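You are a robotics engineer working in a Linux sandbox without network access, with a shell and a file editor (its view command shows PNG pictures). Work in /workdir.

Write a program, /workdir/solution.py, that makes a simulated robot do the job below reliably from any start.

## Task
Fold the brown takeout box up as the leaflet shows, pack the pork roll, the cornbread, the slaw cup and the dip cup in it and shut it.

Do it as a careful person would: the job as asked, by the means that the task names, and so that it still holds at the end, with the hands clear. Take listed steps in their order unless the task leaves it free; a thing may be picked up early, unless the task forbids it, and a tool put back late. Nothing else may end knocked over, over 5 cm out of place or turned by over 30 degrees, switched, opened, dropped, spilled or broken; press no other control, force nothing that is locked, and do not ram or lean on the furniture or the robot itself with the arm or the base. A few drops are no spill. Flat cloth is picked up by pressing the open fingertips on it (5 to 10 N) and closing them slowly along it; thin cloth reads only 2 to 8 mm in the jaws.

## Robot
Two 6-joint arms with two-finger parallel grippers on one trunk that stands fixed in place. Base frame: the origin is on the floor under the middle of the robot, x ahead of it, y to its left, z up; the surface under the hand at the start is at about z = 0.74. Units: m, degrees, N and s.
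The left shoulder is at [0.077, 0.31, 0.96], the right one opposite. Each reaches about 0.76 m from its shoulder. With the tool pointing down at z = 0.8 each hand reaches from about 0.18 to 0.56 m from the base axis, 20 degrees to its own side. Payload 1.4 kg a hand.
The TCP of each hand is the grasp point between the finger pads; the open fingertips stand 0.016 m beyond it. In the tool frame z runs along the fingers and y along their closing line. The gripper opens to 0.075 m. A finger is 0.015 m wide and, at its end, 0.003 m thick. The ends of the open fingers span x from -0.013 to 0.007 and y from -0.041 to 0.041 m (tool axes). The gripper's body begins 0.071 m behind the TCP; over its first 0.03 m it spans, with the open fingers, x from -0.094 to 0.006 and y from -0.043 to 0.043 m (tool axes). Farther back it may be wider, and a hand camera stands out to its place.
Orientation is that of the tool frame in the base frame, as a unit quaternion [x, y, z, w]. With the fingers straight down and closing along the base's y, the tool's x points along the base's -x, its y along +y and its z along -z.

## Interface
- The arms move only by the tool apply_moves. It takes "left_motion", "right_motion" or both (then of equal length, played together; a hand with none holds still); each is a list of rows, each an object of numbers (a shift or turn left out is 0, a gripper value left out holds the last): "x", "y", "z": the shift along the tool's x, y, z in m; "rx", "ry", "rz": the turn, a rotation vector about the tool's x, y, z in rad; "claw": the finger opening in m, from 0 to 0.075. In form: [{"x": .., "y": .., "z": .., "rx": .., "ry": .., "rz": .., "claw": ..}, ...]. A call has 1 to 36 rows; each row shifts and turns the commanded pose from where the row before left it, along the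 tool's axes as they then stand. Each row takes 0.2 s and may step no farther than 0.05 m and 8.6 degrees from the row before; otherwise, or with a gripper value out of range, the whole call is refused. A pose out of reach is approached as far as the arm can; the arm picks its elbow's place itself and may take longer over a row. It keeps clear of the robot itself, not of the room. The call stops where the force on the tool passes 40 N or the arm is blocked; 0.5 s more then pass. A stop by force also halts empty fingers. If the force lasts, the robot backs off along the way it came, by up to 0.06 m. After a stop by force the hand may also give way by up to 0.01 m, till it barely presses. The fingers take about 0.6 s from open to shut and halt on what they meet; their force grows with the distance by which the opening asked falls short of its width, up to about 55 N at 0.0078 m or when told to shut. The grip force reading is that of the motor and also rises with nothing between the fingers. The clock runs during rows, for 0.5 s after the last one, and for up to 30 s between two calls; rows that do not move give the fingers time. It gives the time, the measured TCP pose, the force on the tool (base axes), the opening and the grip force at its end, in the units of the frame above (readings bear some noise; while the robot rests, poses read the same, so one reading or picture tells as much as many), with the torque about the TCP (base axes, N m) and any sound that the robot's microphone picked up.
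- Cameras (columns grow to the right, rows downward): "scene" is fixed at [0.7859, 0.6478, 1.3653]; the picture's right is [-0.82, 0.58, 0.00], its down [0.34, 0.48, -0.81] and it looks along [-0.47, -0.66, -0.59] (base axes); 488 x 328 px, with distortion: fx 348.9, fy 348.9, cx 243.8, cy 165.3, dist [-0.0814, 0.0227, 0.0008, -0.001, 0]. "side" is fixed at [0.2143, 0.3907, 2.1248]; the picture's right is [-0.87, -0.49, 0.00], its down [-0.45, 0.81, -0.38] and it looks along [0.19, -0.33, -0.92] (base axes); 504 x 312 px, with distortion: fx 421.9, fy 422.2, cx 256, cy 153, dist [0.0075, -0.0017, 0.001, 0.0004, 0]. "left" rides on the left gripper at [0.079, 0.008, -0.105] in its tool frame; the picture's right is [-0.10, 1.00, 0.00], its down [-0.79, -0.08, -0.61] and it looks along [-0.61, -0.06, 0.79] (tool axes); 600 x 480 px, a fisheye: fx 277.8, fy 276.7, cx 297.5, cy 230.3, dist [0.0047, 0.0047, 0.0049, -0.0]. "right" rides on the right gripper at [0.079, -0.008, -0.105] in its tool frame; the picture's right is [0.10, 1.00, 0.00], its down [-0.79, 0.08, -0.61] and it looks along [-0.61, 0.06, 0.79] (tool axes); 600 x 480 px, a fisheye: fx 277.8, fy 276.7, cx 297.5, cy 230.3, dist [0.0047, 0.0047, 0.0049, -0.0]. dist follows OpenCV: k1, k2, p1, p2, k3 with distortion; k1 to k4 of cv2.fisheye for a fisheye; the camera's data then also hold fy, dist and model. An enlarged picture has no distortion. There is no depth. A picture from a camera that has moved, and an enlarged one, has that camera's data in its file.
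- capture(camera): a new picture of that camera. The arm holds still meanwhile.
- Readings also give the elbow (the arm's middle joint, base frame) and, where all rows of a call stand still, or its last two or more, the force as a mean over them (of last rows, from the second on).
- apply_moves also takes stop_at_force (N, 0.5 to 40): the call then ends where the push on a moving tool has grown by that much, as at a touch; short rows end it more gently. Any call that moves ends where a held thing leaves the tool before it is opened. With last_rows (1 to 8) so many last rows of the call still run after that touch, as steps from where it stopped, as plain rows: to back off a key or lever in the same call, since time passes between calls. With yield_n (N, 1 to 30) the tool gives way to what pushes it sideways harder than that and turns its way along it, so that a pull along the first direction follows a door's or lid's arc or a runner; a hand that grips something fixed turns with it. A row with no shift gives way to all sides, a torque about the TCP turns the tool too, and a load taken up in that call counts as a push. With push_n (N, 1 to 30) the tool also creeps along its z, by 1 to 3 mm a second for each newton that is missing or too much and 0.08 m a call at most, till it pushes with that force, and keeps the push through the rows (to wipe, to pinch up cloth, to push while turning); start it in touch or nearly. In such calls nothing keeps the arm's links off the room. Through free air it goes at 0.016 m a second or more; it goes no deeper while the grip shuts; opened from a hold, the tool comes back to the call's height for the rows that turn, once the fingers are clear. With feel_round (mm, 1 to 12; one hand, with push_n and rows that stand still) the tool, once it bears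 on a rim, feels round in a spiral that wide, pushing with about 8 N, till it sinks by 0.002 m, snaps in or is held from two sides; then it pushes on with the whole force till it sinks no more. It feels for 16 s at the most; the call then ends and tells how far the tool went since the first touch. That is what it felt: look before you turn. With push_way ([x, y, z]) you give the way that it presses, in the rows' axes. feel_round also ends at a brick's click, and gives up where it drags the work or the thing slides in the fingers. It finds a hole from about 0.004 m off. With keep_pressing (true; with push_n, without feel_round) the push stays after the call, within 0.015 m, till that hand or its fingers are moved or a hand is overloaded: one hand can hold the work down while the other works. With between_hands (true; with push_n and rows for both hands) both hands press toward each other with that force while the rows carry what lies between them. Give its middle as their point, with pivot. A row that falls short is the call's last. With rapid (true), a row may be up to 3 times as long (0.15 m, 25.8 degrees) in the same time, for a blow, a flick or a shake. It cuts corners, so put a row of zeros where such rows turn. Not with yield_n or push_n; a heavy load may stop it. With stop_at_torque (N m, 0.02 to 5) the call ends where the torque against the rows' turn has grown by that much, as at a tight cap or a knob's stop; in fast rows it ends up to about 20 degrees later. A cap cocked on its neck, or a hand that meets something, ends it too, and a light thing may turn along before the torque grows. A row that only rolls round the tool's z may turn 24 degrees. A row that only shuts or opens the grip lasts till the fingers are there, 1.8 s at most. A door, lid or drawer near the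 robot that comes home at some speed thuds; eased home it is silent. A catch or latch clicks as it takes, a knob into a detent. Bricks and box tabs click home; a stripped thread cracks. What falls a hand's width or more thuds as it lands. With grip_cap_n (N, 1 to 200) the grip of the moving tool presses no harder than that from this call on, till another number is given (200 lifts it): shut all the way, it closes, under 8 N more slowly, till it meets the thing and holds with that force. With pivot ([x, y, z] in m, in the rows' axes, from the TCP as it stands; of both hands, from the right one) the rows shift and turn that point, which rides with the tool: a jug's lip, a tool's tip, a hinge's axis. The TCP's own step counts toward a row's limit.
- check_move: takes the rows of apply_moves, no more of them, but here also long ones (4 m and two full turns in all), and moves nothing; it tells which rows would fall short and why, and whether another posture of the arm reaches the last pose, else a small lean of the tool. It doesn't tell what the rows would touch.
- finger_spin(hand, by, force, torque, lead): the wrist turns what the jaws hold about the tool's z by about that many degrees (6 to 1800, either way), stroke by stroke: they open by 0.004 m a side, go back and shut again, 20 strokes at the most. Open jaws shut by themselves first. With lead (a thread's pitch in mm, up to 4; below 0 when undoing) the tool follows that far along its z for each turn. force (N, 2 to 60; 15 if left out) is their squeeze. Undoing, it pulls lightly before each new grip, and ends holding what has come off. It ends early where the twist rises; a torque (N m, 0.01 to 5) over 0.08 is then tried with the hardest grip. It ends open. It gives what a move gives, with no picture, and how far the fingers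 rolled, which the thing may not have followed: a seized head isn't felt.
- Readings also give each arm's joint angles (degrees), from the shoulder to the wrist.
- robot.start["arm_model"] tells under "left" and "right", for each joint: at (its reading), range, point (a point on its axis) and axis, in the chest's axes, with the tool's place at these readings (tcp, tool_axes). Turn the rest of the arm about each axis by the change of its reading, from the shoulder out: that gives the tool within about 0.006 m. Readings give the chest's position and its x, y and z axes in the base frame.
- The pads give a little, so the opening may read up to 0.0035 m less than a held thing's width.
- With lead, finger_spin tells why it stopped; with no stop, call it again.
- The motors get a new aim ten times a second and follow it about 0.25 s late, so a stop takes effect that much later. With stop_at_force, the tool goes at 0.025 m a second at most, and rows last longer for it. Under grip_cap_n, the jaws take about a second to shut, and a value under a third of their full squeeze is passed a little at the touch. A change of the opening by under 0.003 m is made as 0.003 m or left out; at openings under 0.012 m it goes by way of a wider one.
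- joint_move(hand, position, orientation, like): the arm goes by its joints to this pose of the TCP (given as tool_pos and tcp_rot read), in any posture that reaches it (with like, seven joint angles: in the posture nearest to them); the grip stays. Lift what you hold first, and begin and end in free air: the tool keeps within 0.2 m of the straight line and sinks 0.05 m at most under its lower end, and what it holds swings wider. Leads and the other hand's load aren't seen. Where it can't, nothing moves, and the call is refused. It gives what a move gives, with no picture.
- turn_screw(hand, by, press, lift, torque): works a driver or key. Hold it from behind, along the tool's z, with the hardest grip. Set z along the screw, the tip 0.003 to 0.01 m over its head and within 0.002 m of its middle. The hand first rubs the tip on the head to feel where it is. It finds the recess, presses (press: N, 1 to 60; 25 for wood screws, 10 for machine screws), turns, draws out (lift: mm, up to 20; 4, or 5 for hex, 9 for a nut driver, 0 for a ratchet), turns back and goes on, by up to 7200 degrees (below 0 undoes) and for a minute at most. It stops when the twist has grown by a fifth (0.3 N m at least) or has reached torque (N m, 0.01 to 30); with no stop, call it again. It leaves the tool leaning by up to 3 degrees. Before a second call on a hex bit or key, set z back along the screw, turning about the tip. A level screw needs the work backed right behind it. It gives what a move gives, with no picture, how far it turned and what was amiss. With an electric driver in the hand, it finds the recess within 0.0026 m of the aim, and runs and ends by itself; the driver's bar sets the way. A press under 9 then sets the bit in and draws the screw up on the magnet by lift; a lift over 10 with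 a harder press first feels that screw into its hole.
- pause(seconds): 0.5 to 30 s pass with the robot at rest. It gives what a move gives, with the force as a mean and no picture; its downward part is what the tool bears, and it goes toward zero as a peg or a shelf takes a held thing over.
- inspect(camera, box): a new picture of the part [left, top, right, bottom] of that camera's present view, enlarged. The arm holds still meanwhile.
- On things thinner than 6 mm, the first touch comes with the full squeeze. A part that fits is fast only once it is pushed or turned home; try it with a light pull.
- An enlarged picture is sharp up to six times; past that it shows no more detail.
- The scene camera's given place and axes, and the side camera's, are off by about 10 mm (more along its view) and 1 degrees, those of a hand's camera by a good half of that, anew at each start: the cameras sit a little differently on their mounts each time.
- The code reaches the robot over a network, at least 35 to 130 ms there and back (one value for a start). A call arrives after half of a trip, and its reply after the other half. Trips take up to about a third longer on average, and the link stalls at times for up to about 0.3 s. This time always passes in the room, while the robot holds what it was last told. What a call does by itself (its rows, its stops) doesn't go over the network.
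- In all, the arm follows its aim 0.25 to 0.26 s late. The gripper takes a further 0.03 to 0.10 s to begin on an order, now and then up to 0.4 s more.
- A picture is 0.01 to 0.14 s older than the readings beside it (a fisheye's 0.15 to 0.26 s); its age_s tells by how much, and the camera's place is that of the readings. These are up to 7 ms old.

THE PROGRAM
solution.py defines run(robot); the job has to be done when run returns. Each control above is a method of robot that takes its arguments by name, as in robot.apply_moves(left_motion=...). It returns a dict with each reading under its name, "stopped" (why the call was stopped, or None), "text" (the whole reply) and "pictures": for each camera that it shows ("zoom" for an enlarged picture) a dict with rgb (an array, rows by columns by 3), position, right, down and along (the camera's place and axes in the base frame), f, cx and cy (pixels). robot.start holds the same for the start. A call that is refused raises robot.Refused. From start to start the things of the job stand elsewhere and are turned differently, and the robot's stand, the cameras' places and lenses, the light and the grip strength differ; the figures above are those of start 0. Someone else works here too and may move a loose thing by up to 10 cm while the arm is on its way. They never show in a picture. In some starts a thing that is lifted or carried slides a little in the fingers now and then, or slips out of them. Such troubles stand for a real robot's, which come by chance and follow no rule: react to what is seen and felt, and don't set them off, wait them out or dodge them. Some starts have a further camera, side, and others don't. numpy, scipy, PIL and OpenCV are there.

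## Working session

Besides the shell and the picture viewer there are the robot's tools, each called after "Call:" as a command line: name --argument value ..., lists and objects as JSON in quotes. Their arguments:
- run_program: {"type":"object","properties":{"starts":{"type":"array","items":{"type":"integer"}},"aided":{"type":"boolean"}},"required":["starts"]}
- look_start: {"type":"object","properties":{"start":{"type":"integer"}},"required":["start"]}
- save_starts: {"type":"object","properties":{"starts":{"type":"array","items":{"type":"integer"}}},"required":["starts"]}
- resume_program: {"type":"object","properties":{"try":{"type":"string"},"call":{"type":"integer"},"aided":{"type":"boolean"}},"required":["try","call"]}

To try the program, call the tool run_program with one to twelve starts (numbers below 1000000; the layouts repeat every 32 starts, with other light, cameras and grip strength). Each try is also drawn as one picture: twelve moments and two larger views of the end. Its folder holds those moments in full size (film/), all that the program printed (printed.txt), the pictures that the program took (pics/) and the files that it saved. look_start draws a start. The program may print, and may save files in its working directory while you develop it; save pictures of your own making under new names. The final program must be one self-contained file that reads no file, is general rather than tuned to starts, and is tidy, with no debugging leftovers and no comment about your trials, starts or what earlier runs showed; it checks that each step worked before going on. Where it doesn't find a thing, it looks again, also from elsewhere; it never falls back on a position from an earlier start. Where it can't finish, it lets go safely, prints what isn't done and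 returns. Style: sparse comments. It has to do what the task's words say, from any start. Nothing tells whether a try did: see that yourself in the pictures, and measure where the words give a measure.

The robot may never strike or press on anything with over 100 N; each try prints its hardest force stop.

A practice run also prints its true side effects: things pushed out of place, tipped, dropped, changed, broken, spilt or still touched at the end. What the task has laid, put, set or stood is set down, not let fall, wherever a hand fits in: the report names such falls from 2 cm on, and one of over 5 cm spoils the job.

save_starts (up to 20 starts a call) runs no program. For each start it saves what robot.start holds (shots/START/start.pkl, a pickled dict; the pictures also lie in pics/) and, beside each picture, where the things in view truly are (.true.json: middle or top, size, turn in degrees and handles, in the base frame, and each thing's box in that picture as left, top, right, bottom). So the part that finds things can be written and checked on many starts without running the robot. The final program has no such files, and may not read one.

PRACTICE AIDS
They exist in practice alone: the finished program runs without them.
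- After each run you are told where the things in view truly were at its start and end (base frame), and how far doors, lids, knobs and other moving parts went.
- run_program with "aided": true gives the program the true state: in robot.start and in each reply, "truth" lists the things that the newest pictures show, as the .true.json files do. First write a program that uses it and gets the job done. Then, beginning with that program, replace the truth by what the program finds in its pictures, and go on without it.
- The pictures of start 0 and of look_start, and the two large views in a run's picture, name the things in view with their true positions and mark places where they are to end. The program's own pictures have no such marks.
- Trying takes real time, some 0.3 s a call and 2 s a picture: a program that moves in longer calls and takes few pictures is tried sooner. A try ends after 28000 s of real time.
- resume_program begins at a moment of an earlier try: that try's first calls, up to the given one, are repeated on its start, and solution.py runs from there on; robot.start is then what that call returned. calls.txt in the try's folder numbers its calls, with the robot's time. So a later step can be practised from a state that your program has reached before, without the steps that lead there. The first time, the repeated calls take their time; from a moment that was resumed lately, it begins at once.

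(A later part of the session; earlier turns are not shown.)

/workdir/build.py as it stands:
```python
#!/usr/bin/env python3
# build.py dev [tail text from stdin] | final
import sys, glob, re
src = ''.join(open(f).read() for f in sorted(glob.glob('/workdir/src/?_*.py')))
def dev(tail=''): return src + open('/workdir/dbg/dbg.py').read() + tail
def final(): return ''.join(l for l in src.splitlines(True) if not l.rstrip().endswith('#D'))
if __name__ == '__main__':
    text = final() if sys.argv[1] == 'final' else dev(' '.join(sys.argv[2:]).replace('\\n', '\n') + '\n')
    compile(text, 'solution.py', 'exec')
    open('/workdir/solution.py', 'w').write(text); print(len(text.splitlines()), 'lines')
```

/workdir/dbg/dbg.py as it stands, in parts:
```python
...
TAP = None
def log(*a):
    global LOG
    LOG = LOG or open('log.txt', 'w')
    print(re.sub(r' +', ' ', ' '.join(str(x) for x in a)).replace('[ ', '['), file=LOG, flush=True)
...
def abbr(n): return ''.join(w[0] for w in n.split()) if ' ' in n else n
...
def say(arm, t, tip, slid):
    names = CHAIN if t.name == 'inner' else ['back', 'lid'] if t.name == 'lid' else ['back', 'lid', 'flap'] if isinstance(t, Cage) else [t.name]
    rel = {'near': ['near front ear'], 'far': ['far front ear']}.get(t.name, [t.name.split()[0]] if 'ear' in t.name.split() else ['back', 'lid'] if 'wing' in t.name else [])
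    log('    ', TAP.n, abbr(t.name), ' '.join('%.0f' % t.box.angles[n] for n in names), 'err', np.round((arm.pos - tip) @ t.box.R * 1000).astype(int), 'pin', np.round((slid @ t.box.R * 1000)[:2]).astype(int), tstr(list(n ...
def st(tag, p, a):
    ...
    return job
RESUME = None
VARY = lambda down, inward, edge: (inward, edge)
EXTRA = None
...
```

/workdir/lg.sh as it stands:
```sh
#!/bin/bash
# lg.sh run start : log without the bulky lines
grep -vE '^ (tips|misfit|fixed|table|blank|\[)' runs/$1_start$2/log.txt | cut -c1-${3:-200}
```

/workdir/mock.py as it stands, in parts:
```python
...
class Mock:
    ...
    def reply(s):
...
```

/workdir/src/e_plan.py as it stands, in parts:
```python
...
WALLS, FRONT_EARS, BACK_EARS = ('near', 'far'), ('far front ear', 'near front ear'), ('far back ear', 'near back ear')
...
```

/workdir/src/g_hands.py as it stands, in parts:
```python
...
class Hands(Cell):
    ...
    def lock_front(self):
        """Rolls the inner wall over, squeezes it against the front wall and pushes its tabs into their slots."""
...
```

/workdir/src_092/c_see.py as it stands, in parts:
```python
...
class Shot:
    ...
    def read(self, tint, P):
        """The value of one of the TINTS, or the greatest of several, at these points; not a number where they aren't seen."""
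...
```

```bash
cd /workdir && for r in 069_start17 070_start17; do echo == $r; cut -c1-170 runs/$r/log.txt | head -50; done; for r in 088_start17 088_start5 088_start1; do echo == $r; grep -E "inner .* err|clamp|push|pair .* top" runs/$r/log.txt | cut -c1-150 | head -32; done
```

```text
== 069_start17
plan 0.85 left inner [57. 89. 96.] z [-0.6  0.  -0.8] x [ 0.8 -0.1 -0.6] pin [ 0. 60.] [ 0.  -0.3 -0.9] t 2
   inner -0 22 -1 err [-4.3 -0.6  0.2] push [ 3.  -1.7  3.2] pin [-0.  -0.7] [403 -242 176] lfe=84 ls=89 top=22
   inner 8 27 4 err [-4.1 -2.1 -1.4] push [ 4.  -1.6  5.3] pin [ 0.  -1.1] [403 -242 176] fw=2 iw=4 lfe=84 ls=89 top=33
   inner 22 27 4 err [-3.6 -0.1  0.2] push [ 5.5 -3.1  6.3] pin [ 0.  -1.2] [403 -242 176] fw=13 iw=6 lfe=84 ls=89 top=39
   inner 38 27 4 err [-2.1 -9.4 -7.1] push [ 6.  -2.3  6.5] pin [ 0.1 -1.1] [403 -242 176] fw=17 iw=8 lfe=84 ls=89 top=45
   inner 55 27 4 err [-1.4 -7.  -4.6] push [ 4.4 -0.   3.9] pin [ 0.1 -1. ] [403 -242 176] fw=32 iw=10 lfe=84 ls=89 top=53
   inner 72 27 4 err [1.2 3.1 3.4] push [ 0.8  2.1 -0.9] pin [ 0.1 -1. ] [403 -242 176] fw=61 iw=8 lfe=86 ls=87 top=46
   inner 90 27 4 err [1.6 3.2 2.4] push [ 0.7  1.2 -1.2] pin [ 0.1 -0.5] [403 -242 176] fw=80 iw=8 lfe=89 ls=87 top=44
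   inner 55 22 2 err [ 1.8  3.3 -2.5] push [ 5.3 -4.8  6.4] pin [0.2 0.3] [403 -242 176] fw=54 iw=3 lfe=86 ls=87 top=30
   inner 45 22 2 err [1.3 2.1 2.6] push [ 0.9 -0.8  0.8] pin [0.2 0.3] [403 -242 176] fw=45 iw=2 lfe=84 ls=87 top=28
   inner 62 24 3 err [0.9 2.  3.3] push [0.5 0.5 0.3] pin [ 0.2 -0.4] [403 -242 176] fw=62 iw=2 lfe=86 ls=87 top=28
   inner 78 26 4 err [0.9 3.6 1.2] push [0.7 0.8 0.2] pin [ 0.1 -1.2] [403 -242 176] fw=78 iw=2 lfe=88 ls=87 top=31
   inner 90 35 6 err [ 1.4  3.5 -1.4] push [ 0.7  1.  -1. ] pin [ 0.1 -1.3] [403 -242 176] fw=90 iw=4 lfe=91 ls=87 top=38
   inner 90 80 -17 err [  0.8 -10.8   3.8] push [-0.6  0.4 -2.8] pin [0.1 0.4] [403 -242 176] fw=90 iw=5 lfe=91 ls=87 top=41
   inner 90 80 10 err [ 1.2 -5.3 -0.5] push [-0.9  0.8 -4.8] pin [0.1 0.8] [403 -242 176] fw=90 iw=11 lfe=92 ls=88 top=73
   inner 90 80 33 err [ 0.9 -2.7  0.9] push [-1.   0.9 -6.2] pin [0.1 0.7] [403 -242 176] fw=90 iw=11 lfe=91 ls=90 top=92
   inner 90 80 52 err [-0.   3.7  4.6] push [-1.7  1.1 -8.1] pin [0.1 0.7] [403 -242 176] fw=90 iw=14 lfe=90 ls=90 top=98
   inner 90 80 69 err [-3.7  1.2  9.3] push [-1.9  1.4 -9.4] pin [-0.   0.7] [403 -242 176] fw=90 iw=31 lfe=90 ls=90 top=98
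   inner 90 80 79 err [-5.2 -1.2 15.1] push [ -3.5   3.1 -11.5] pin [-0.   0.9] [403 -242 176] fw=90 iw=51 lfe=90 ls=90 top=98
clamp 0.0171 [-9.   2.2 18.9] [403 -242 176] fw=90 iw=60 lfe=90 ls=90 top=97
down 0.0165 [-7.   2.9 16.6] [403 -243 176] fw=90 iw=61 lfe=90 ls=90 top=97
open [404 -243 176] fw=86 iw=44 lfe=89 ls=90 top=84
== 070_start17
plan 0.85 left inner [58. 89. 96.] z [-0.6  0.  -0.8] x [ 0.8 -0.1 -0.6] pin [ 0. 60.] [ 0.  -0.3 -0.9] t 2
   inner -0 22 -1 err [-2.1 -1.7 -0.8] push [ 1.7 -0.5  1.9] pin [ 0.  -0.5] [403 -242 176] lfe=84 ls=89 top=22
   inner 8 27 4 err [-1.6 -3.1 -2.8] push [ 3.7 -1.6  5.3] pin [-0.2 -0.8] [403 -242 176] iw=4 lfe=84 ls=89 top=32
   inner 22 27 4 err [-1.1 -1.6 -1. ] push [ 4.3 -2.3  5.4] pin [-0.2 -0.8] [403 -242 176] fw=12 iw=6 lfe=84 ls=89 top=38
   inner 38 27 4 err [ -0.6 -10.1  -8.2] push [ 5.  -1.6  5.9] pin [-0.2 -0.9] [403 -242 176] fw=17 iw=8 lfe=84 ls=89 top=46
   inner 55 27 4 err [ -0.3 -10.7  -6.7] push [2.7 1.3 3.1] pin [-0.2 -0.8] [403 -242 176] fw=30 iw=10 lfe=84 ls=89 top=52
   inner 72 27 4 err [0.2 2.2 3.2] push [ 0.3  2.2 -0.9] pin [-0.2 -0.6] [403 -242 176] fw=63 iw=7 lfe=87 ls=87 top=43
   inner 90 27 4 err [0.2 0.9 2.5] push [ 0.1  1.8 -1.5] pin [-0.3 -0.5] [403 -242 176] fw=80 iw=7 lfe=89 ls=87 top=42
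   inner 55 22 2 err [ 1.7  1.1 -0.4] push [ 3.6 -3.1  4.8] pin [-0.   0.1] [403 -242 176] fw=54 iw=3 lfe=86 ls=87 top=29
   inner 45 22 2 err [1.2 3.1 6.3] push [-1.   0.8 -1.4] pin [-0.   0.1] [403 -242 176] fw=46 iw=2 lfe=84 ls=87 top=28
   inner 62 24 3 err [-0.5  1.3  3.8] push [-0.4  1.2 -0.7] pin [-0.1 -0.5] [403 -242 176] fw=62 iw=2 lfe=86 ls=87 top=28
   inner 78 26 4 err [-0.3  2.7  2.3] push [ 0.2  1.2 -0.7] pin [-0.1 -0.7] [403 -242 176] fw=78 iw=2 lfe=88 ls=87 top=31
   inner 90 35 6 err [ 0.7  3.4 -0.4] push [ 0.5  1.3 -1.7] pin [-0. -1.] [403 -242 176] fw=90 iw=5 lfe=91 ls=87 top=38
   inner 90 80 -22 err [ 0.2 -7.9  1.9] push [-0.5 -0.  -3.6] pin [0.1 0.1] [403 -242 176] fw=90 iw=6 lfe=91 ls=87 top=41
   inner 90 80 10 err [ 0.6 -7.3 -3.2] push [-0.5  0.6 -6.2] pin [-0.   0.1] [403 -242 176] fw=90 iw=11 lfe=91 ls=88 top=77
   inner 90 80 36 err [ 1.1 -6.6  0.1] push [-1.   1.  -9.8] pin [-0.   0.1] [403 -242 176] fw=90 iw=12 lfe=90 ls=90 top=98
   inner 90 80 57 err [-0.7  2.9  1.3] push [-1.1  0.9 -9.9] pin [-0.   0.1] [403 -242 176] fw=90 iw=30 lfe=90 ls=90 top=98
   inner 90 80 69 err [ 0.5  0.6 -2.8] push [-0.4  0.1 -8.1] pin [-0.   0.1] [403 -242 176] fw=90 iw=53 lfe=90 ls=90 top=98
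NOTE stopped in row 3 (left hand): the held thing left the tool; the commanded pose is now the measured one
clamp 0.0258 4.4 [-5.6  7.3 -1.5] [404 -243 176] fw=90 iw=61 lfe=90 ls=90 top=97
clamp 0.0224 12.6 [-5.8  6.5 -1.2] [404 -243 175] fw=90 iw=73 lfe=90 ls=90 top=88
clamp 0.0168 19.8 [-5.7  5.1 -0.9] [404 -243 175] fw=90 iw=93 lfe=91 ls=90 top=75
clamp 0.0104 15.5 [-5.9  3.  -0.4] [404 -244 175] fw=90 iw=109 lfe=91 ls=90 top=69
clamp 0.0092 33.5 [-5.5  2.9 -0.7] [405 -244 175] fw=90 iw=110 lfe=90 ls=90 top=70
down 0.0092 [-3.5  3.5 -2.7] [405 -244 175] fw=90 iw=110 lfe=90 ls=90 top=70
open [405 -244 175] fw=90 iw=106 lfe=90 ls=90 top=70
== 088_start17
 pair 0.92 top left z [-0.4 -0.1 -0.9] x [0.9 -0.1 -0.4] pin [-0. 60.] [-0.4 -0.5 -0.8]
 586 inner 0 20 0 err [-1 -1 -2] pin [0 0] <379 -178 180> front=-0 top=19 inner=-0
 587 inner 8 27 4 err [0 0 -3] pin [0 0] <379 -178 180> front=4 top=29 inner=3
 588 inner 22 27 4 err [-1 1 -2] pin [0 0] <379 -178 180> front=12 top=36 inner=6
 589 inner 38 27 4 err [0 -5 -3] pin [0 0] <379 -178 180 t1> front=21 top=41 inner=8
 590 inner 55 27 4 err [0 1 2] pin [0 -1] <379 -178 180> front=43 top=41 inner=8
 591 inner 72 27 4 err [0 2 2] pin [0 0] <379 -178 180> front=61 top=42 inner=8
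 592 inner 90 27 4 err [0 0 1] pin [0 0] <379 -178 180> front=79 top=40 inner=8
 593 inner 55 22 2 err [0 1 -3] pin [0 0] <379 -178 180> front=52 top=26 inner=3
 594 inner 45 22 2 err [1 1 1] pin [0 0] <379 -178 180> front=44 top=25 inner=2
 595 inner 62 24 3 err [-2 2 4] pin [0 0] <379 -178 180> front=59 top=27 inner=3
 596 inner 78 26 4 err [-2 2 2] pin [0 0] <379 -178 180> front=76 top=29 inner=3
 597 inner 90 35 6 err [-1 5 -1] pin [0 -1] <379 -178 180> front=91 top=34 inner=5
 598 inner 90 80 -22 err [1 -12 2] pin [-1 1] <379 -178 180> front=90 top=34 inner=4
 599 inner 90 80 10 err [3 -13 7] pin [-1 1] <379 -178 180> front=92 top=46 inner=9
 600 inner 90 80 36 err [4 -18 12] pin [-1 2] <379 -178 180> front=93 top=56 inner=5
 601 inner 90 80 57 err [4 -15 25] pin [-1 2] <379 -178 180> front=93 top=59 inner=5
 602 inner 90 80 69 err [2 -18 32] pin [-1 2] <379 -178 180> front=93 top=63 inner=5
 pair 0.94 top left z [-0.3 -0. -1. ] x [1. 0.1 -0.3] pin [-0. 60.] [-0.1 -0.3 -0.9]
 626 inner 51 32 0 err [-2 0 1] pin [0 0] <383 -198 179> front=52 top=31 inner=1
 627 inner 55 32 4 err [0 0 -1] pin [0 -1] <383 -198 179> front=54 top=31 inner=1
 628 inner 72 32 4 err [2 -5 -3] pin [0 -1] <383 -198 179> front=66 top=31 inner=1
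 629 inner 90 32 4 err [2 -2 1] pin [0 -1] <383 -198 179> front=91 top=30 inner=1
 630 inner 55 22 2 err [-2 10 2] pin [0 -1] <383 -198 179> front=57 top=30 inner=1
 631 inner 45 22 2 err [0 -3 2] pin [0 0] <383 -198 179> front=51 top=30 inner=1
 632 inner 62 24 3 err [-2 7 3] pin [0 -1] <383 -198 179> front=62 top=30 inner=1
 633 inner 78 26 4 err [-2 4 2] pin [0 -2] <383 -198 179> front=74 top=35 inner=1
 634 inner 90 35 6 err [-2 4 -1] pin [0 -2] <383 -198 179> front=87 top=41 inner=3
 635 inner 90 80 -22 err [-1 -11 0] pin [0 0] <383 -198 179> front=85 top=49 inner=5
 636 inner 90 80 10 err [1 -7 5] pin [0 0] <383 -198 179> front=92 top=54 inner=13
 637 inner 90 80 36 err [2 -5 8] pin [0 1] <383 -198 179> front=91 top=55 inner=37
 638 inner 90 80 57 err [2 -6 13] pin [0 1] <383 -198 179> front=91 top=50 inner=72
== 088_start5
 pair 0.92 top left z [-0.4 -0.1 -0.9] x [0.9 -0.2 -0.4] pin [0. 60.] [-0.1 -0.8 -0.6]
 563 inner 0 22 0 err [-3 -2 -1] pin [1 0] <391 -164 173> front=-0 top=21 inner=-0
 564 inner 8 27 4 err [-3 0 0] pin [2 -1] <391 -164 173> front=4 top=31 inner=3
 565 inner 22 27 4 err [-5 0 -1] pin [4 -1] <391 -164 173 t1> front=11 top=38 inner=6
 566 inner 38 27 4 err [2 -5 -6] pin [4 -1] <388 -167 174 t1> front=15 top=45 inner=9
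 567 inner 55 27 4 err [6 1 -1] pin [3 -3] <385 -175 175 t1> front=30 top=46 inner=9
 568 inner 72 27 4 err [6 -5 -1] pin [2 -1] <385 -179 175> front=44 top=44 inner=8
 569 inner 90 27 4 err [3 7 3] pin [1 -1] <385 -180 175> front=71 top=44 inner=8
 570 inner 55 22 2 err [-4 1 0] pin [0 0] <385 -180 175> front=44 top=27 inner=2
 571 inner 45 22 2 err [-6 1 5] pin [0 0] <385 -180 175> front=36 top=26 inner=2
 572 inner 62 24 3 err [-7 3 8] pin [0 0] <385 -180 175> front=49 top=32 inner=4
 573 inner 78 26 4 err [-5 1 5] pin [0 -1] <385 -180 175> front=62 top=34 inner=4
 574 inner 90 35 6 err [-5 11 4] pin [0 -1] <385 -180 175> front=81 top=40 inner=6
 575 inner 90 80 -22 err [2 -17 2] pin [-1 1] <385 -180 175> front=74 top=40 inner=6
 576 inner 90 80 10 err [10 -21 -13] pin [-1 1] <385 -180 175> front=91 top=29 inner=3
 577 inner 90 80 36 err [11 -21 -4] pin [-1 1] <385 -180 175> front=92 top=30 inner=3
 578 inner 90 80 57 err [11 -18 10] pin [-2 1] <385 -180 175> front=93 top=31 inner=3
 579 inner 90 80 69 err [10 -17 22] pin [-2 1] <385 -180 175> front=94 top=32 inner=3
 clamp 26.9 0.0 [-0.4 -16.8 5.9] <385 -180 175> front=92 top=32 inner=2 near=81 nbe=82 nfe=100 far=80 fbe=80 ffe=99
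 clamp 20.6 0.0 [-1.2 -15.3 3.9] <385 -180 175> front=91 top=31 inner=3 near=81 nbe=82 nfe=95 far=80 fbe=80 ffe=95
 clamp 14.6 0.0 [-1.2 -12.8 3.3] <385 -180 175> front=90 top=31 inner=3 near=81 nbe=82 nfe=93 far=80 fbe=80 ffe=93
 clamp 8.8 0.1 [-1.5 -11.1 2.2] <385 -180 175> front=89 top=31 inner=4 near=81 nbe=82 nfe=92 far=80 fbe=80 ffe=92
 clamp 0.0 31.1 [-2.5 -9.5 0.3] <385 -180 175> front=90 top=34 inner=4 near=81 nbe=82 nfe=94 far=80 fbe=80 ffe=94
 pair 0.92 top left z [-0.1 0.1 -1. ] x [1. 0.2 -0.1] pin [0. 60.] [0.2 -0.4 -0.9]
 604 inner 46 24 1 err [-2 3 2] pin [0 -1] <385 -182 175> front=51 top=24 inner=1
 605 inner 55 27 4 err [0 2 0] pin [0 -1] <385 -182 175> front=59 top=24 inner=1
 606 inner 72 27 4 err [0 -3 -2] pin [0 -1] <385 -182 175> front=73 top=24 inner=1
 607 inner 90 27 4 err [1 -6 0] pin [0 -1] <385 -182 175> front=92 top=24 inner=1
 608 inner 55 22 2 err [0 7 -1] pin [1 -1] <385 -182 175> front=60 top=24 inner=1
 609 inner 45 22 2 err [-4 -1 6] pin [0 0] <385 -182 175> front=51 top=24 inner=1
 610 inner 62 24 3 err [1 6 0] pin [0 -1] <385 -182 175> front=66 top=24 inner=1
 611 inner 78 26 4 err [1 1 0] pin [0 -1] <385 -182 175> front=79 top=25 inner=1
== 088_start1
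 pair 0.94 top left z [-0.4 -0.1 -0.9] x [0.9 -0.2 -0.4] pin [0. 60.] [0.4 -0.5 -0.8]
 681 inner 0 19 0 err [0 1 0] pin [0 -1] <346 -80 136> front=0 top=20 inner=-0
 682 inner 8 27 4 err [-1 -1 -1] pin [0 -1] <346 -81 136> front=4 top=29 inner=4
 683 inner 22 27 4 err [0 1 -4] pin [0 -1] <346 -81 136> front=11 top=38 inner=7
 684 inner 38 27 4 err [0 -3 -4] pin [0 -1] <346 -81 136> front=22 top=43 inner=9
 685 inner 55 27 4 err [1 -3 0] pin [0 -1] <346 -81 136> front=41 top=43 inner=9
 686 inner 72 27 4 err [1 6 2] pin [0 -1] <346 -81 136> front=64 top=43 inner=9
 687 inner 90 27 4 err [0 -3 2] pin [0 0] <346 -81 136> front=77 top=42 inner=9
 688 inner 55 22 2 err [0 4 2] pin [0 0] <346 -81 136> front=55 top=27 inner=3
 689 inner 45 22 2 err [-4 -5 5] pin [-1 1] <346 -81 136> front=44 top=24 inner=2
 690 inner 62 24 3 err [0 6 -4] pin [-1 0] <346 -81 136> front=64 top=28 inner=3
 691 inner 78 26 4 err [1 -1 -5] pin [-1 0] <346 -81 136> front=77 top=28 inner=3
 692 inner 90 35 6 err [1 -4 -4] pin [0 -1] <346 -81 136> front=91 top=30 inner=3
 693 inner 90 80 -22 err [3 -16 0] pin [0 2] <346 -81 136> front=91 top=31 inner=3
 694 inner 90 80 10 err [4 -10 6] pin [-1 1] <346 -81 136> front=93 top=53 inner=9
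 695 inner 90 80 36 err [4 -10 15] pin [-1 2] <346 -81 136> front=93 top=59 inner=12
 696 inner 90 80 57 err [4 -11 24] pin [-1 5] <346 -81 136> front=92 top=66 inner=13
 pair 0.97 top left z [-0.5 -0.1 -0.8] x [0.8 0.1 -0.5] pin [-0. 60.] [0.4 -0.3 -0.9]
 721 inner 52 33 0 err [3 4 -4] pin [0 0] <320 -91 139> front=50 top=33 inner=2
 722 inner 55 33 4 err [5 2 -5] pin [0 0] <320 -91 139> front=51 top=33 inner=2
 723 inner 72 33 4 err [4 -3 -5] pin [0 0] <320 -91 139> front=66 top=33 inner=1
 724 inner 90 33 4 err [2 -7 -5] pin [0 0] <320 -91 139> front=84 top=33 inner=1
 725 inner 55 22 2 err [-6 7 7] pin [0 0] <320 -92 139> front=54 top=33 inner=1
 726 inner 45 22 2 err [-3 0 6] pin [0 1] <320 -92 139> front=51 top=33 inner=1
 727 inner 62 24 3 err [1 4 0] pin [0 0] <320 -92 139> front=59 top=33 inner=1
 728 inner 78 26 4 err [0 3 -1] pin [0 -1] <320 -92 139> front=75 top=35 inner=1
 729 inner 90 35 6 err [0 3 -2] pin [1 -1] <320 -92 139> front=88 top=41 inner=2
 730 inner 90 80 -22 err [2 -11 1] pin [0 1] <320 -92 139> front=88 top=45 inner=3
 731 inner 90 80 10 err [4 -12 4] pin [0 1] <320 -92 139> front=92 top=56 inner=9
 732 inner 90 80 36 err [5 -11 10] pin [-1 1] <320 -92 139> front=91 top=59 inner=31
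 733 inner 90 80 57 err [6 -12 19] pin [-1 3] <320 -92 139> front=91 top=59 inner=36
 pair 0.95 top left z [-0.5 0. -0.8] x [0.8 0.1 -0.5] pin [-0. 60.] [0.3 -0.4 -0.9]
```

```bash
cd /workdir && tail -3 runs/093_start17/calls.txt | cut -c1-150; grep -n "^817\|^ *817" runs/093_start17/calls.txt | cut -c1-150; ls runs/093_start17 | grep ck_; cat src/f_cell.py
```

```text
864 1094.3 s inspect
865 1094.4 s capture
866 1094.5 s capture
817:817 1041.7 s capture
ck_489.pkl
ck_643.pkl
ck_669.pkl
ck_817.pkl
ck_866.pkl


# How unsure the places of a fixed camera and of a hand's camera are, in metres and radians.
ROUGH, FINE = ((0.012, 0.02), (0.012, 0.07)), ((0.0005, 0.001), (0.002, 0.006))
REACHES = 0.04, 0.025, 0.015, 0.008, 0.004, 0.002


class Cell:
    """What is known of the things on the table, and the moves and pictures by which it is learnt."""

    def __init__(self, robot):
        self.robot, self.lenses = robot, robot.start['pictures']
        self.arms = Arm(robot, 'right'), Arm(robot, 'left')
        self.arms[0].other, self.arms[1].other = self.arms[::-1]
        self.gains = {name: balance(picture) for name, picture in self.lenses.items()}
        self.fixed = {name: told_pose(picture) for name, picture in self.lenses.items() if name not in SIDE}
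        self.box, self.leaflet, self.table = Box(0.4, 0, 180), None, None
        self.foods, self.packed, self.focus = {}, {}, vec(0, 0.05, 0.02)

    def contents(self, box):
        return [Food(name, *box.w(x, y, 0)[:2], box.yaw + turn, TABLE + CARD) for name, (x, y, turn) in self.packed.items()]

    def things(self, but=(), box=None):
        """The slabs that the arms must keep off; till all is surveyed, they are taken generously."""
        slabs = self.leaflet.slabs() if self.leaflet else []
        if not self.table:
            return [(middle, R, half + 0.025) for middle, R, half in slabs] + [(vec(0.5, 0, TABLE), np.eye(3), vec(1, 1, 0.045))]
        return slabs + [slab for food in [*self.foods.values(), *self.contents(box or self.box)] if food.name not in but for slab in food.slabs()]

    def balls(self, arm):
        return cloud(arm, arm.q, ik(arm.name, *arm.cmd)[0], arm.claw)

    def way_to(self, arm, tip, R, claw=0.0, other=None):
        way = route(arm, arm.q, arm.joints(tip, R), self.box, self.things(), other or self.balls(arm.other), max(claw, arm.claw))
        return np.r_[[arm.q], way]

    def travel(self, arm, tip, R, claw=0.0, way=None):
        if arm.adrift:
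            arm.resync()
        arm.shift, arm.bias, arm.burden = ZERO, np.zeros(6), ZERO
        arm.take_stock()
        way = self.way_to(arm, tip, R, claw) if way is None else way
        arm.path([Point(*pose, claw=claw) for pose in thin(arm, way)], step=0.048, turn=8.4, grip_cap_n=200)

    def rest(self, arm, target, others=()):
        other = [np.concatenate(part) for part in zip(bulk(*self.balls(arm.other)), *others)]
        q = plan_rest(arm, self.lenses[arm.name], target, self.box, self.things(), [eye for eye, _ in self.fixed.values()], other)
        self.travel(arm, *arm.pose(q), arm.claw)
        arm.watched = target

    def watch(self, arms=None, target=None):
        target = self.box.w(self.focus) if target is None else target
        for arm in arms or sorted(self.arms, key=lambda a: -a.pos[2]):
            if arm.watched is None or norm(arm.watched - target) > 0.1:
                self.rest(arm, target)

    def make_way(self, arm, balls):
        if ball_gap(*self.balls(arm), *balls) < 0.06:
            self.rest(arm, self.box.w(self.focus), [bulk(*balls)])

    def clear_for(self, arm, poses):
        """Gets the other arm out of the way of this one's points."""
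        q = np.array([arm.joints(*point[:2]) for point in poses])
        self.make_way(arm.other, cloud(arm, q, [loaded(arm.name, a, point[2]) for a, point in zip(q, poses)], WIDE))

    def shot(self, name, doubts=FINE, zoom=None, picture=None):
        """A new picture; of a fixed camera, the part that shows the given points."""
        self.arms[0].calm()
        arm = {arm.name: arm for arm in self.arms}.get(name)
        eye, R = arm.camera(arm.q) if arm else self.fixed[name]
        if zoom is not None and not arm:
            uv, size = project(self.lenses[name], (zoom - eye) @ R), np.array(self.lenses[name]['rgb'].shape[1::-1])
            part = np.r_[np.clip(uv.min(0) - 10, 0, size - 60), np.clip(uv.max(0) + 10, 60, size)]
            picture = self.robot.inspect(camera=name, box=part.astype(int).tolist())['pictures']['zoom']
        picture = picture or self.robot.capture(camera=name)['pictures'][name]
        balls = [np.concatenate(part) for part in zip(*(a.body(a.q, a.width, screen) for a in self.arms))]
        return Shot(picture, (eye, R), doubts[bool(arm)], self.gains[name], balls, TRUNK)

    def shots(self, P, hands=None):
        return [self.shot(name, zoom=P) for name in [*self.fixed, *(arm.name for arm in hands or self.arms)]]

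    def around(self, margin):
        return np.concatenate([self.box.rim() + way * margin for way in (UP, *hor(vec(0, 90, 180, 270)))])

    def find_things(self):
        """Finds the blank and the leaflet roughly, from other places if need be."""
        shots = [self.shot(name, ROUGH, picture=picture) for name, picture in self.lenses.items()]
        for y, turn in ((0.42, 20), (0.22, 0), (0.32, 45), (None, None)):
            box = find_blank(shots)
            self.leaflet = find_leaflet(shots) if box else None
            if self.leaflet:
                self.box = box
                return
            for arm in self.arms if y else ():
                self.travel(arm, vec(0.27, y * SIDE[arm.name], 1.0), rz(-turn * SIDE[arm.name]) @ frame(lean(0, 15), hor(180)), WIDE)
            shots = [self.shot(name, ROUGH) for name in self.lenses]
        raise Failed('the blank and its leaflet are not to be seen')

    def fingertips(self, arm, pictures):
        """The pixels of the open fingers' tips on which several pictures agree."""
        tips = []
        for y in vec(-1, 1) * (arm.width / 2 + 0.0013):
            guess, lower = (arm.tip_pixel(pictures[0], y, arm.cal, back) for back in (0, 0.01))
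            found = [find_fingertip(picture, self.gains[arm.name], guess, guess - lower) for picture in pictures]
            found = np.reshape([uv for uv in found if uv is not None], (-1, 2))
            log('   tips', arm.name, guess, (found - guess).T)  #D
            found = found[(norm(found - found[:, None]) < 1.5).sum(1) > max(1, len(found) / 2)]
            tips += [(y, *np.median(found, 0))] if len(found) else []
        return tips

    def calibrate(self):
        """Learns each arm's errors from its camera's views of the blank."""
        views, pictures, tips = ({arm: [] for arm in self.arms} for _ in range(3))
        for count in (8, 4, 4):
            for arm in [arm for arm in self.arms if len(views[arm]) < 6 or not tips[arm]]:
                tour = plan_views(arm, self.lenses[arm.name], self.box, self.things(), count)
                self.make_way(arm.other, cloud(arm, tour, tour, WIDE))
                for q in tour:
                    self.travel(arm, *arm.pose(q), WIDE)
                    shot = self.shot(arm.name, ROUGH)
                    pictures[arm].append(shot.lens)
                    if refine(self.box, [shot], REACHES, ZERO)[0] >= 45:
                        views[arm].append((arm.q, self.box.b(shot.eye), self.box.R.T @ shot.R))
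            if min(map(len, views.values())) >= 4:
                calibrate(self.arms, self.box, views, tips, self.lenses)
                tips = {arm: self.fingertips(arm, pictures[arm]) for arm in self.arms}
                note('views', views={a.name: views[a] for a in views}, tips={a.name: tips[a] for a in tips}, box=self.box.pose)  #D
                misfit = calibrate(self.arms, self.box, views, tips, self.lenses)
                log('   misfit %.2f' % misfit, [len(v) for v in views.values()], self.box.pose * [1000, 1000, 1], *[a.cal / CAL_SIGMA for a in self.arms])  #D
                if misfit < 2 and all(len(views[arm]) >= 6 and tips[arm] for arm in self.arms):
                    return
        raise Failed('the hands\' cameras have seen too little of the blank')

    def survey(self):
        """Brings the cameras and the arms into one frame and finds all things in it."""
        self.find_things()
        self.calibrate()
        self.watch()
        for name in self.fixed:
            shot = self.shot(name, ROUGH, self.around(0.04))
            count = refine(self.box, [shot], REACHES, ZERO)[0]
            log('   fixed', name, count, (shot.eye - self.fixed[name][0]) * 1000, np.degrees(logm(shot.R @ self.fixed[name][1].T)))  #D
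            self.fixed[name] = (shot.eye, shot.R) if count > 50 else None
        self.fixed = {name: pose for name, pose in self.fixed.items() if pose}
        shots = [self.shot(name) for name in [*self.fixed, *SIDE]]
        locate(self.leaflet, shots, (0.03, 0.03, 5), (0.02, 0.012, 0.008), 1000)
        table = find_table(shots[:len(self.fixed)] or shots, self.box)
        self.find_foods(Food.KINDS, self.box.w(0, -0.36, 0), 0.36)
        table.bear(np.concatenate([self.box.w(PANELS['base'][3]), [self.leaflet.c]] + [food.balls()[0] for food in self.foods.values()]))
        self.table = table

    def spot(self, name, shots, near, spread, floor=TABLE):
        """Looks for one food in the pictures."""
        others = [slab for food in [*self.foods.values(), *self.contents(self.box)] if food.name != name for slab in food.slabs()]
        others += self.leaflet.slabs() + (self.box.shape() if name == 'pork roll' and floor == TABLE else [])
        found = find_food(name, [shot.without(others) for shot in shots], near, spread, self.box.slabs(), floor)
        note('food', name=name, shots=shots, near=near, spread=spread, others=others, floor=floor, found=found, box=self.box, leaflet=self.leaflet)  #D
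        found = judge_food(self, name, found, near, spread, floor)  #D
        return found

    def find_foods(self, names, near, spread):
        """Finds the foods on the table round that place, else further off."""
        names = sorted(names, key=lambda name: name == 'pork roll')
        for shift, wider in ((ZERO, 0), (vec(0, 0.15, 0), 0.1), (vec(0.1, -0.15, 0), 0.2), (vec(-0.1, 0, 0), 0.3)):
            self.watch(target=near + shift)
            shots = self.shots(near + hor(np.arange(0, 360, 45)) * (spread + wider))
            for name in list(names):
                self.foods.pop(name, None)
                found = self.spot(name, shots, near, spread + wider)
                if found:
                    self.foods[name] = found
                    names.remove(name)
            if not names:
                return
        raise Failed(f'the {names[0]} is not to be seen')

    def look(self, turned=(), spread=0.0, hands=None):
        """Fits the box to new pictures: its pose within the spread, and the hinges that may have turned far."""
        if not hands:
            self.watch()
        shots = [shot.without(self.things()) for shot in self.shots(self.around(spread + 0.02), hands)]
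        note('look', shots=shots, box=self.box, turned=turned, spread=spread, things=self.things(), still=bool(hands))  #D
        seen = any(fit_box(self.box, shots, turned, within, turned if hands else NAMES) for within in (spread, 0.13))
        seen = judge(self, seen)  #D
        if not seen:
            raise Failed('the box is not to be made out')

    def glance(self, arm):
        """Checks from close by that the box is where it was, and takes up the arm's small error."""
        shot = self.shot(arm.name).without(self.things())
        note('glance', shots=[shot], box=self.box, things=self.things(), arm=arm.name, tip=arm.pos)  #D
        tip, box = (arm.pos - shot.eye) @ shot.R, self.box.bent({})
        count = refine(box, [shot], (0.008, 0.004, 0.002), ZERO, {name: 2 for name in NAMES if box.angles[name]})[0]
        share, seen = outline_share(box, [shot])
        log('   glance', arm.name, count, '%.2f' % share, seen, (shot.eye + shot.R @ tip - arm.pos) * 1000)  #D
        if seen > 40 and share < 0.3:
            raise Failed('the box has moved')
        if count > 30:
            arm.shift = arm.shift + capped(shot.eye + shot.R @ tip - arm.pos, 0.005)
```

```bash
cd /workdir && python3 - <<'E'
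s=open('dbg/dbg.py').read()
s=s.replace("['back', 'lid'] if 'wing' in t.name else [])","['back', 'lid'] if 'wing' in t.name else list(WALLS + FRONT_EARS) if t.name == 'inner' else [])")
s=s.replace("    log('    ', TAP.n, abbr(t.name)","    if SAY: SAY(arm, t)\n    log('    ', TAP.n, abbr(t.name)")
s=s.replace("RESUME = None\n","RESUME = SAY = None\n")
open('dbg/dbg.py','w').write(s)
E
cat > x_roll.txt <<'E'
RESUME = '/workdir/runs/093_start17/ck_817.pkl'
def SAY(arm, t):
    if t.name == 'inner':
        TAP.capture(camera=arm.other.name)
        if isinstance(t, Saddle): TAP.capture(camera=arm.name); log('       F', np.array(arm.reply[arm.name + '_wrist_force']) @ t.box.R, 'w', arm.width * 1000)
def EXTRA(job):
    job.tries['top'] = 0
    job.lock_front()
E
./build.py dev "$(cat x_roll.txt)"
```

```text
2801 lines
```

Call:
resume_program --try "093_start17" --call 817 --aided true

```text
start 17: the program ran to its end; ended at 1087 s after 68 calls; force stops 0; side effects: takeout inner is still touched; picture: runs/094_start17/film.png
truly, at the start (base frame, m): brown takeout box middle [0.412, -0.213, 0.741], turned 175.0 degrees; pork roll middle [0.495, 0.037, 0.759], turned -2.0 degrees; brown takeout box inside top [0.412, -0.215, 0.743], turned 175.0 degrees; cornbread middle [0.349, 0.072, 0.757], turned 54.0 degrees; slaw cup middle [0.577, 0.185, 0.76], turned -172.0 degrees; dip cup middle [0.459, 0.211, 0.756], turned 15.0 degrees; brown takeout box right side middle [0.285, -0.203, 0.741], turned to 0.0 degrees (shut 90.0, open 0.0); brown takeout box right front ear middle [0.294, -0.086, 0.741], turned to -0.0 degrees (shut 90.0, open 0.0); brown takeout box front wall middle [0.422, -0.095, 0.741], turned to -0.0 degrees (shut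 90.0, open 0.0); brown takeout box wall top middle [0.424, -0.066, 0.741], turned to -0.0 degrees (shut 90.0, open 0.0); brown takeout box right back ear middle [0.275, -0.32, 0.741], turned to 0.0 degrees (shut 90.0, open 0.0); brown takeout box inner wall middle [0.426, -0.036, 0.741], turned to -0.0 degrees (shut 90.0, open 0.0); brown takeout box back wall middle [0.403, -0.331, 0.741], turned to -0.0 degrees (shut 90.0, open 0.0); brown takeout box left side middle [0.54, -0.223, 0.741], turned to 0.0 degrees (shut 90.0, open 0.0); brown takeout box left front ear middle [0.549, -0.106, 0.741], turned to -0.0 degrees (shut 90.0, open 0.0); brown takeout box right lid wing middle [0.276, -0.438, 0.741], turned to 0.0 degrees (shut 90.0, open 0.0)
truly, at the end (base frame, m): brown takeout box middle [0.366, -0.203, 0.741], turned 178.0 degrees; pork roll middle [0.509, 0.089, 0.759], turned -2.0 degrees; brown takeout box inside top [0.366, -0.205, 0.743], turned 178.0 degrees; cornbread middle [0.347, 0.117, 0.757], turned 54.0 degrees; slaw cup middle [0.577, 0.185, 0.76], turned -172.0 degrees; dip cup middle [0.459, 0.211, 0.756], turned 15.0 degrees; brown takeout box wall top middle [0.369, -0.113, 0.797], turned to 43.8 degrees (shut 90.0, open 0.0); brown takeout box inner wall middle [0.368, -0.14, 0.807], turned to 29.3 degrees (shut 90.0, open 0.0); brown takeout box right back ear middle [0.287, -0.293, 0.772], turned to 81.1 degrees (shut 90.0, open 0.0); brown takeout box front wall middle [0.369, -0.111, 0.768], turned to 89.4 degrees (shut 90.0, open 0.0); brown takeout box back wall middle [0.362, -0.321, 0.742], turned to 0.0 degrees (shut 90.0, open 0.0); brown takeout box right front ear middle [0.293, -0.114, 0.772], turned to 93.4 degrees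 (shut 90.0, open 0.0); brown takeout box left front ear middle [0.444, -0.119, 0.772], turned to 93.1 degrees (shut 90.0, open 0.0); brown takeout box left back ear middle [0.439, -0.297, 0.772], turned to 83.6 degrees (shut 90.0, open 0.0); brown takeout box right side middle [0.261, -0.2, 0.768], turned to 82.1 degrees (shut 90.0, open 0.0); brown takeout box lid middle [0.359, -0.434, 0.742], turned to -0.0 degrees (shut 90.0, open 0.0)
truly, parts that move: brown takeout box right side turns from 90 (shut) to 0 (open) degrees: 0 at the start, 0 to 88.3 on the way, 82.1 at the end; brown takeout box right front ear turns from 90 (shut) to 0 (open) degrees: -0 at the start, -0 to 121.9 on the way, 93.4 at the end; brown takeout box front wall turns from 90 (shut) to 0 (open) degrees: -0 at the start, -0.2 to 94.1 on the way, 89.4 at the end; brown takeout box wall top turns from 90 (shut) to 0 (open) degrees: -0 at the start, -0 to 53.3 on the way, 43.8 at the end; brown takeout box right back ear turns from 90 (shut) to 0 (open) degrees: 0 at the start, 0 to 82.6 on the way, 81.1 at the end; brown takeout box inner wall turns from 90 (shut) to 0 (open) degrees: -0 at the start, -0.2 to 42.3 on the way, 29.3 at the end; brown takeout box back wall turns from 90 (shut) to 0 (open) degrees: -0 at the start, -0 to 0.2 on the way, 0 at the end; brown takeout box left side turns from 90 (shut) to 0 (open) degrees: 0 at the start, 0 to 87.5 on the way, 82.4 at the end
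Stopped: the left arm was held up (stopped in row 2 (left hand): the arm was blocked (hand on something outside); the commanded pose is now the measured one). Not done: top, pack, far wing, near wing, flap, back, shut.
```

```bash
cd /workdir && ./lg.sh 094 17 170; ls runs/094_start17/pics | tail -30 | tr '\n' ' '
```

```text
== top (try 1) call 817 t 0 cpu 1 [374.3 -201.8 -181.5]
 pair 0.92 top left z [-0.5 -0.1 -0.8] x [0.8 -0.2 -0.5] pin [-0. 60.] [-0.4 -0.5 -0.8]
 pin right [2.1 -4.3 -1.9]
 glance left 93 0.97 88 [-0.6 -0.8 1.6]
 828 inner 0 5 15 err [-4 1 0] pin [0 -1] <366 -203 178> front=-0 top=3 inner=16 near=87 nfe=79 far=87 ffe=76
 830 inner 8 27 15 err [-3 -6 -4] pin [0 -1] <366 -203 178> front=4 top=9 inner=26 near=87 nfe=79 far=87 ffe=76
 832 inner 22 27 15 err [-4 4 3] pin [0 -2] <366 -203 178> front=12 top=17 inner=42 near=87 nfe=79 far=87 ffe=76
 834 inner 38 27 15 err [-3 -9 -4] pin [0 -1] <366 -203 178> front=19 top=17 inner=42 near=87 nfe=79 far=87 ffe=76
 836 inner 55 27 15 err [-1 14 12] pin [0 -2] <366 -203 178> front=57 top=14 inner=37 near=83 nfe=83 far=81 ffe=82
 838 inner 72 27 15 err [2 -9 -4] pin [0 0] <366 -203 178> front=62 top=12 inner=35 near=82 nfe=84 far=81 ffe=83
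 840 inner 90 27 15 err [5 -3 -7] pin [0 -1] <366 -203 178> front=91 top=11 inner=29 near=82 nfe=92 far=80 ffe=92
 842 inner 55 22 15 err [3 9 0] pin [0 -1] <366 -203 178> front=64 top=7 inner=23 near=82 nfe=84 far=80 ffe=84
 844 inner 45 22 15 err [1 1 2] pin [0 0] <366 -203 178> front=51 top=6 inner=22 near=82 nfe=81 far=80 ffe=80
 846 inner 62 24 15 err [0 2 1] pin [0 -1] <366 -203 178> front=64 top=6 inner=22 near=82 nfe=84 far=80 ffe=83
 848 inner 78 26 15 err [0 1 1] pin [0 -1] <366 -203 178> front=81 top=6 inner=22 near=82 nfe=88 far=80 ffe=87
 850 inner 90 35 15 err [1 -2 1] pin [0 -2] <366 -203 178> front=91 top=9 inner=24 near=82 nfe=92 far=80 ffe=91
 F [1.8 -11.2 7.5] w 44.0
 853 inner 90 54 0 err [2 3 -1] pin [0 -2] <366 -203 178> front=94 top=17 inner=35 near=81 nfe=122 far=80 ffe=114
 F [3.1 -9.8 10.7] w 40.599999999999994
 856 inner 90 72 0 err [3 -1 4] pin [0 -2] <366 -203 178> front=94 top=18 inner=37 near=81 nfe=121 far=80 ffe=114
 F [3.1 -7.2 11.7] w 40.599999999999994
 859 inner 90 72 0 err [2 2 1] pin [0 -2] <366 -203 178> front=94 top=28 inner=40 near=80 nfe=121 far=80 ffe=115
 F [2.1 -4.4 14.8] w 37.0
 862 inner 90 90 0 err [2 0 4] pin [0 -1] <366 -203 178> front=94 top=42 inner=40 near=80 nfe=119 far=80 ffe=113
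 F [3. -6.7 15. ] w 37.0
 865 inner 90 90 0 err [3 0 3] pin [0 -1] <366 -203 178> front=94 top=43 inner=39 near=80 nfe=119 far=80 ffe=114
 F [2.5 -6.5 16.4] w 37.0
 868 inner 90 90 0 err [2 -1 3] pin [0 -1] <366 -203 178> front=94 top=45 inner=38 near=80 nfe=118 far=80 ffe=114
 F [5.2 -8. 19.5] w 37.0
 871 inner 90 90 0 err [1 -1 2] pin [0 -1] <366 -203 178> front=94 top=46 inner=37 near=80 nfe=117 far=81 ffe=114
 F [5.1 -9.6 21.8] w 36.7
 874 inner 90 90 17 err [3 -3 10] pin [0 -1] <366 -203 178> front=94 top=49 inner=35 near=81 nfe=118 far=81 ffe=115
 F [6. -10.4 25.8] w 36.4
 877 inner 90 90 17 err [3 -2 9] pin [0 -1] <366 -203 178> front=94 top=50 inner=33 near=81 nfe=118 far=81 ffe=115
 F [5.6 -9.1 28.6] w 36.4
 880 inner 90 90 17 err [2 -3 6] pin [0 -1] <366 -203 178> front=94 top=52 inner=32 near=81 nfe=118 far=82 ffe=116
 F [5.9 -10.3 29.2] w 36.4
 883 inner 90 90 17 err [2 -3 6] pin [0 -1] <366 -203 178> front=93 top=53 inner=32 near=82 nfe=119 far=82 ffe=116
 !! 884 apply_moves stopped in row 2 (left hand): the arm was blocked (hand on something outside); the commanded pose is now the measured one
PRINT Stopped: the left arm was held up (stopped in row 2 (left hand): the arm was blocked (hand on something outside); the commanded pose is now the measured one). Not d
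END call 885 t 1086.7 cpu 4 mem 131 front=89 top=44 inner=29 back=0 lid=-0 flap=0 near=82 nbe=81 nfe=93 nw=0 far=82 fbe=84 ffe=93 fw=0
920_left.json 920_left.png 922_right.json 922_right.png 923_left.json 923_left.png 925_right.json 925_right.png 926_left.json 926_left.png 928_right.json 928_right.png 929_left.json 929_left.png 931_right.json 931_right.png 932_left.json 932_left.png 934_right.json 934_right.png 935_left.json 935_left.png 937_right.json 937_right.png 938_left.json 938_left.png 940_right.json 940_right.png 941_left.json 941_left.png 
```

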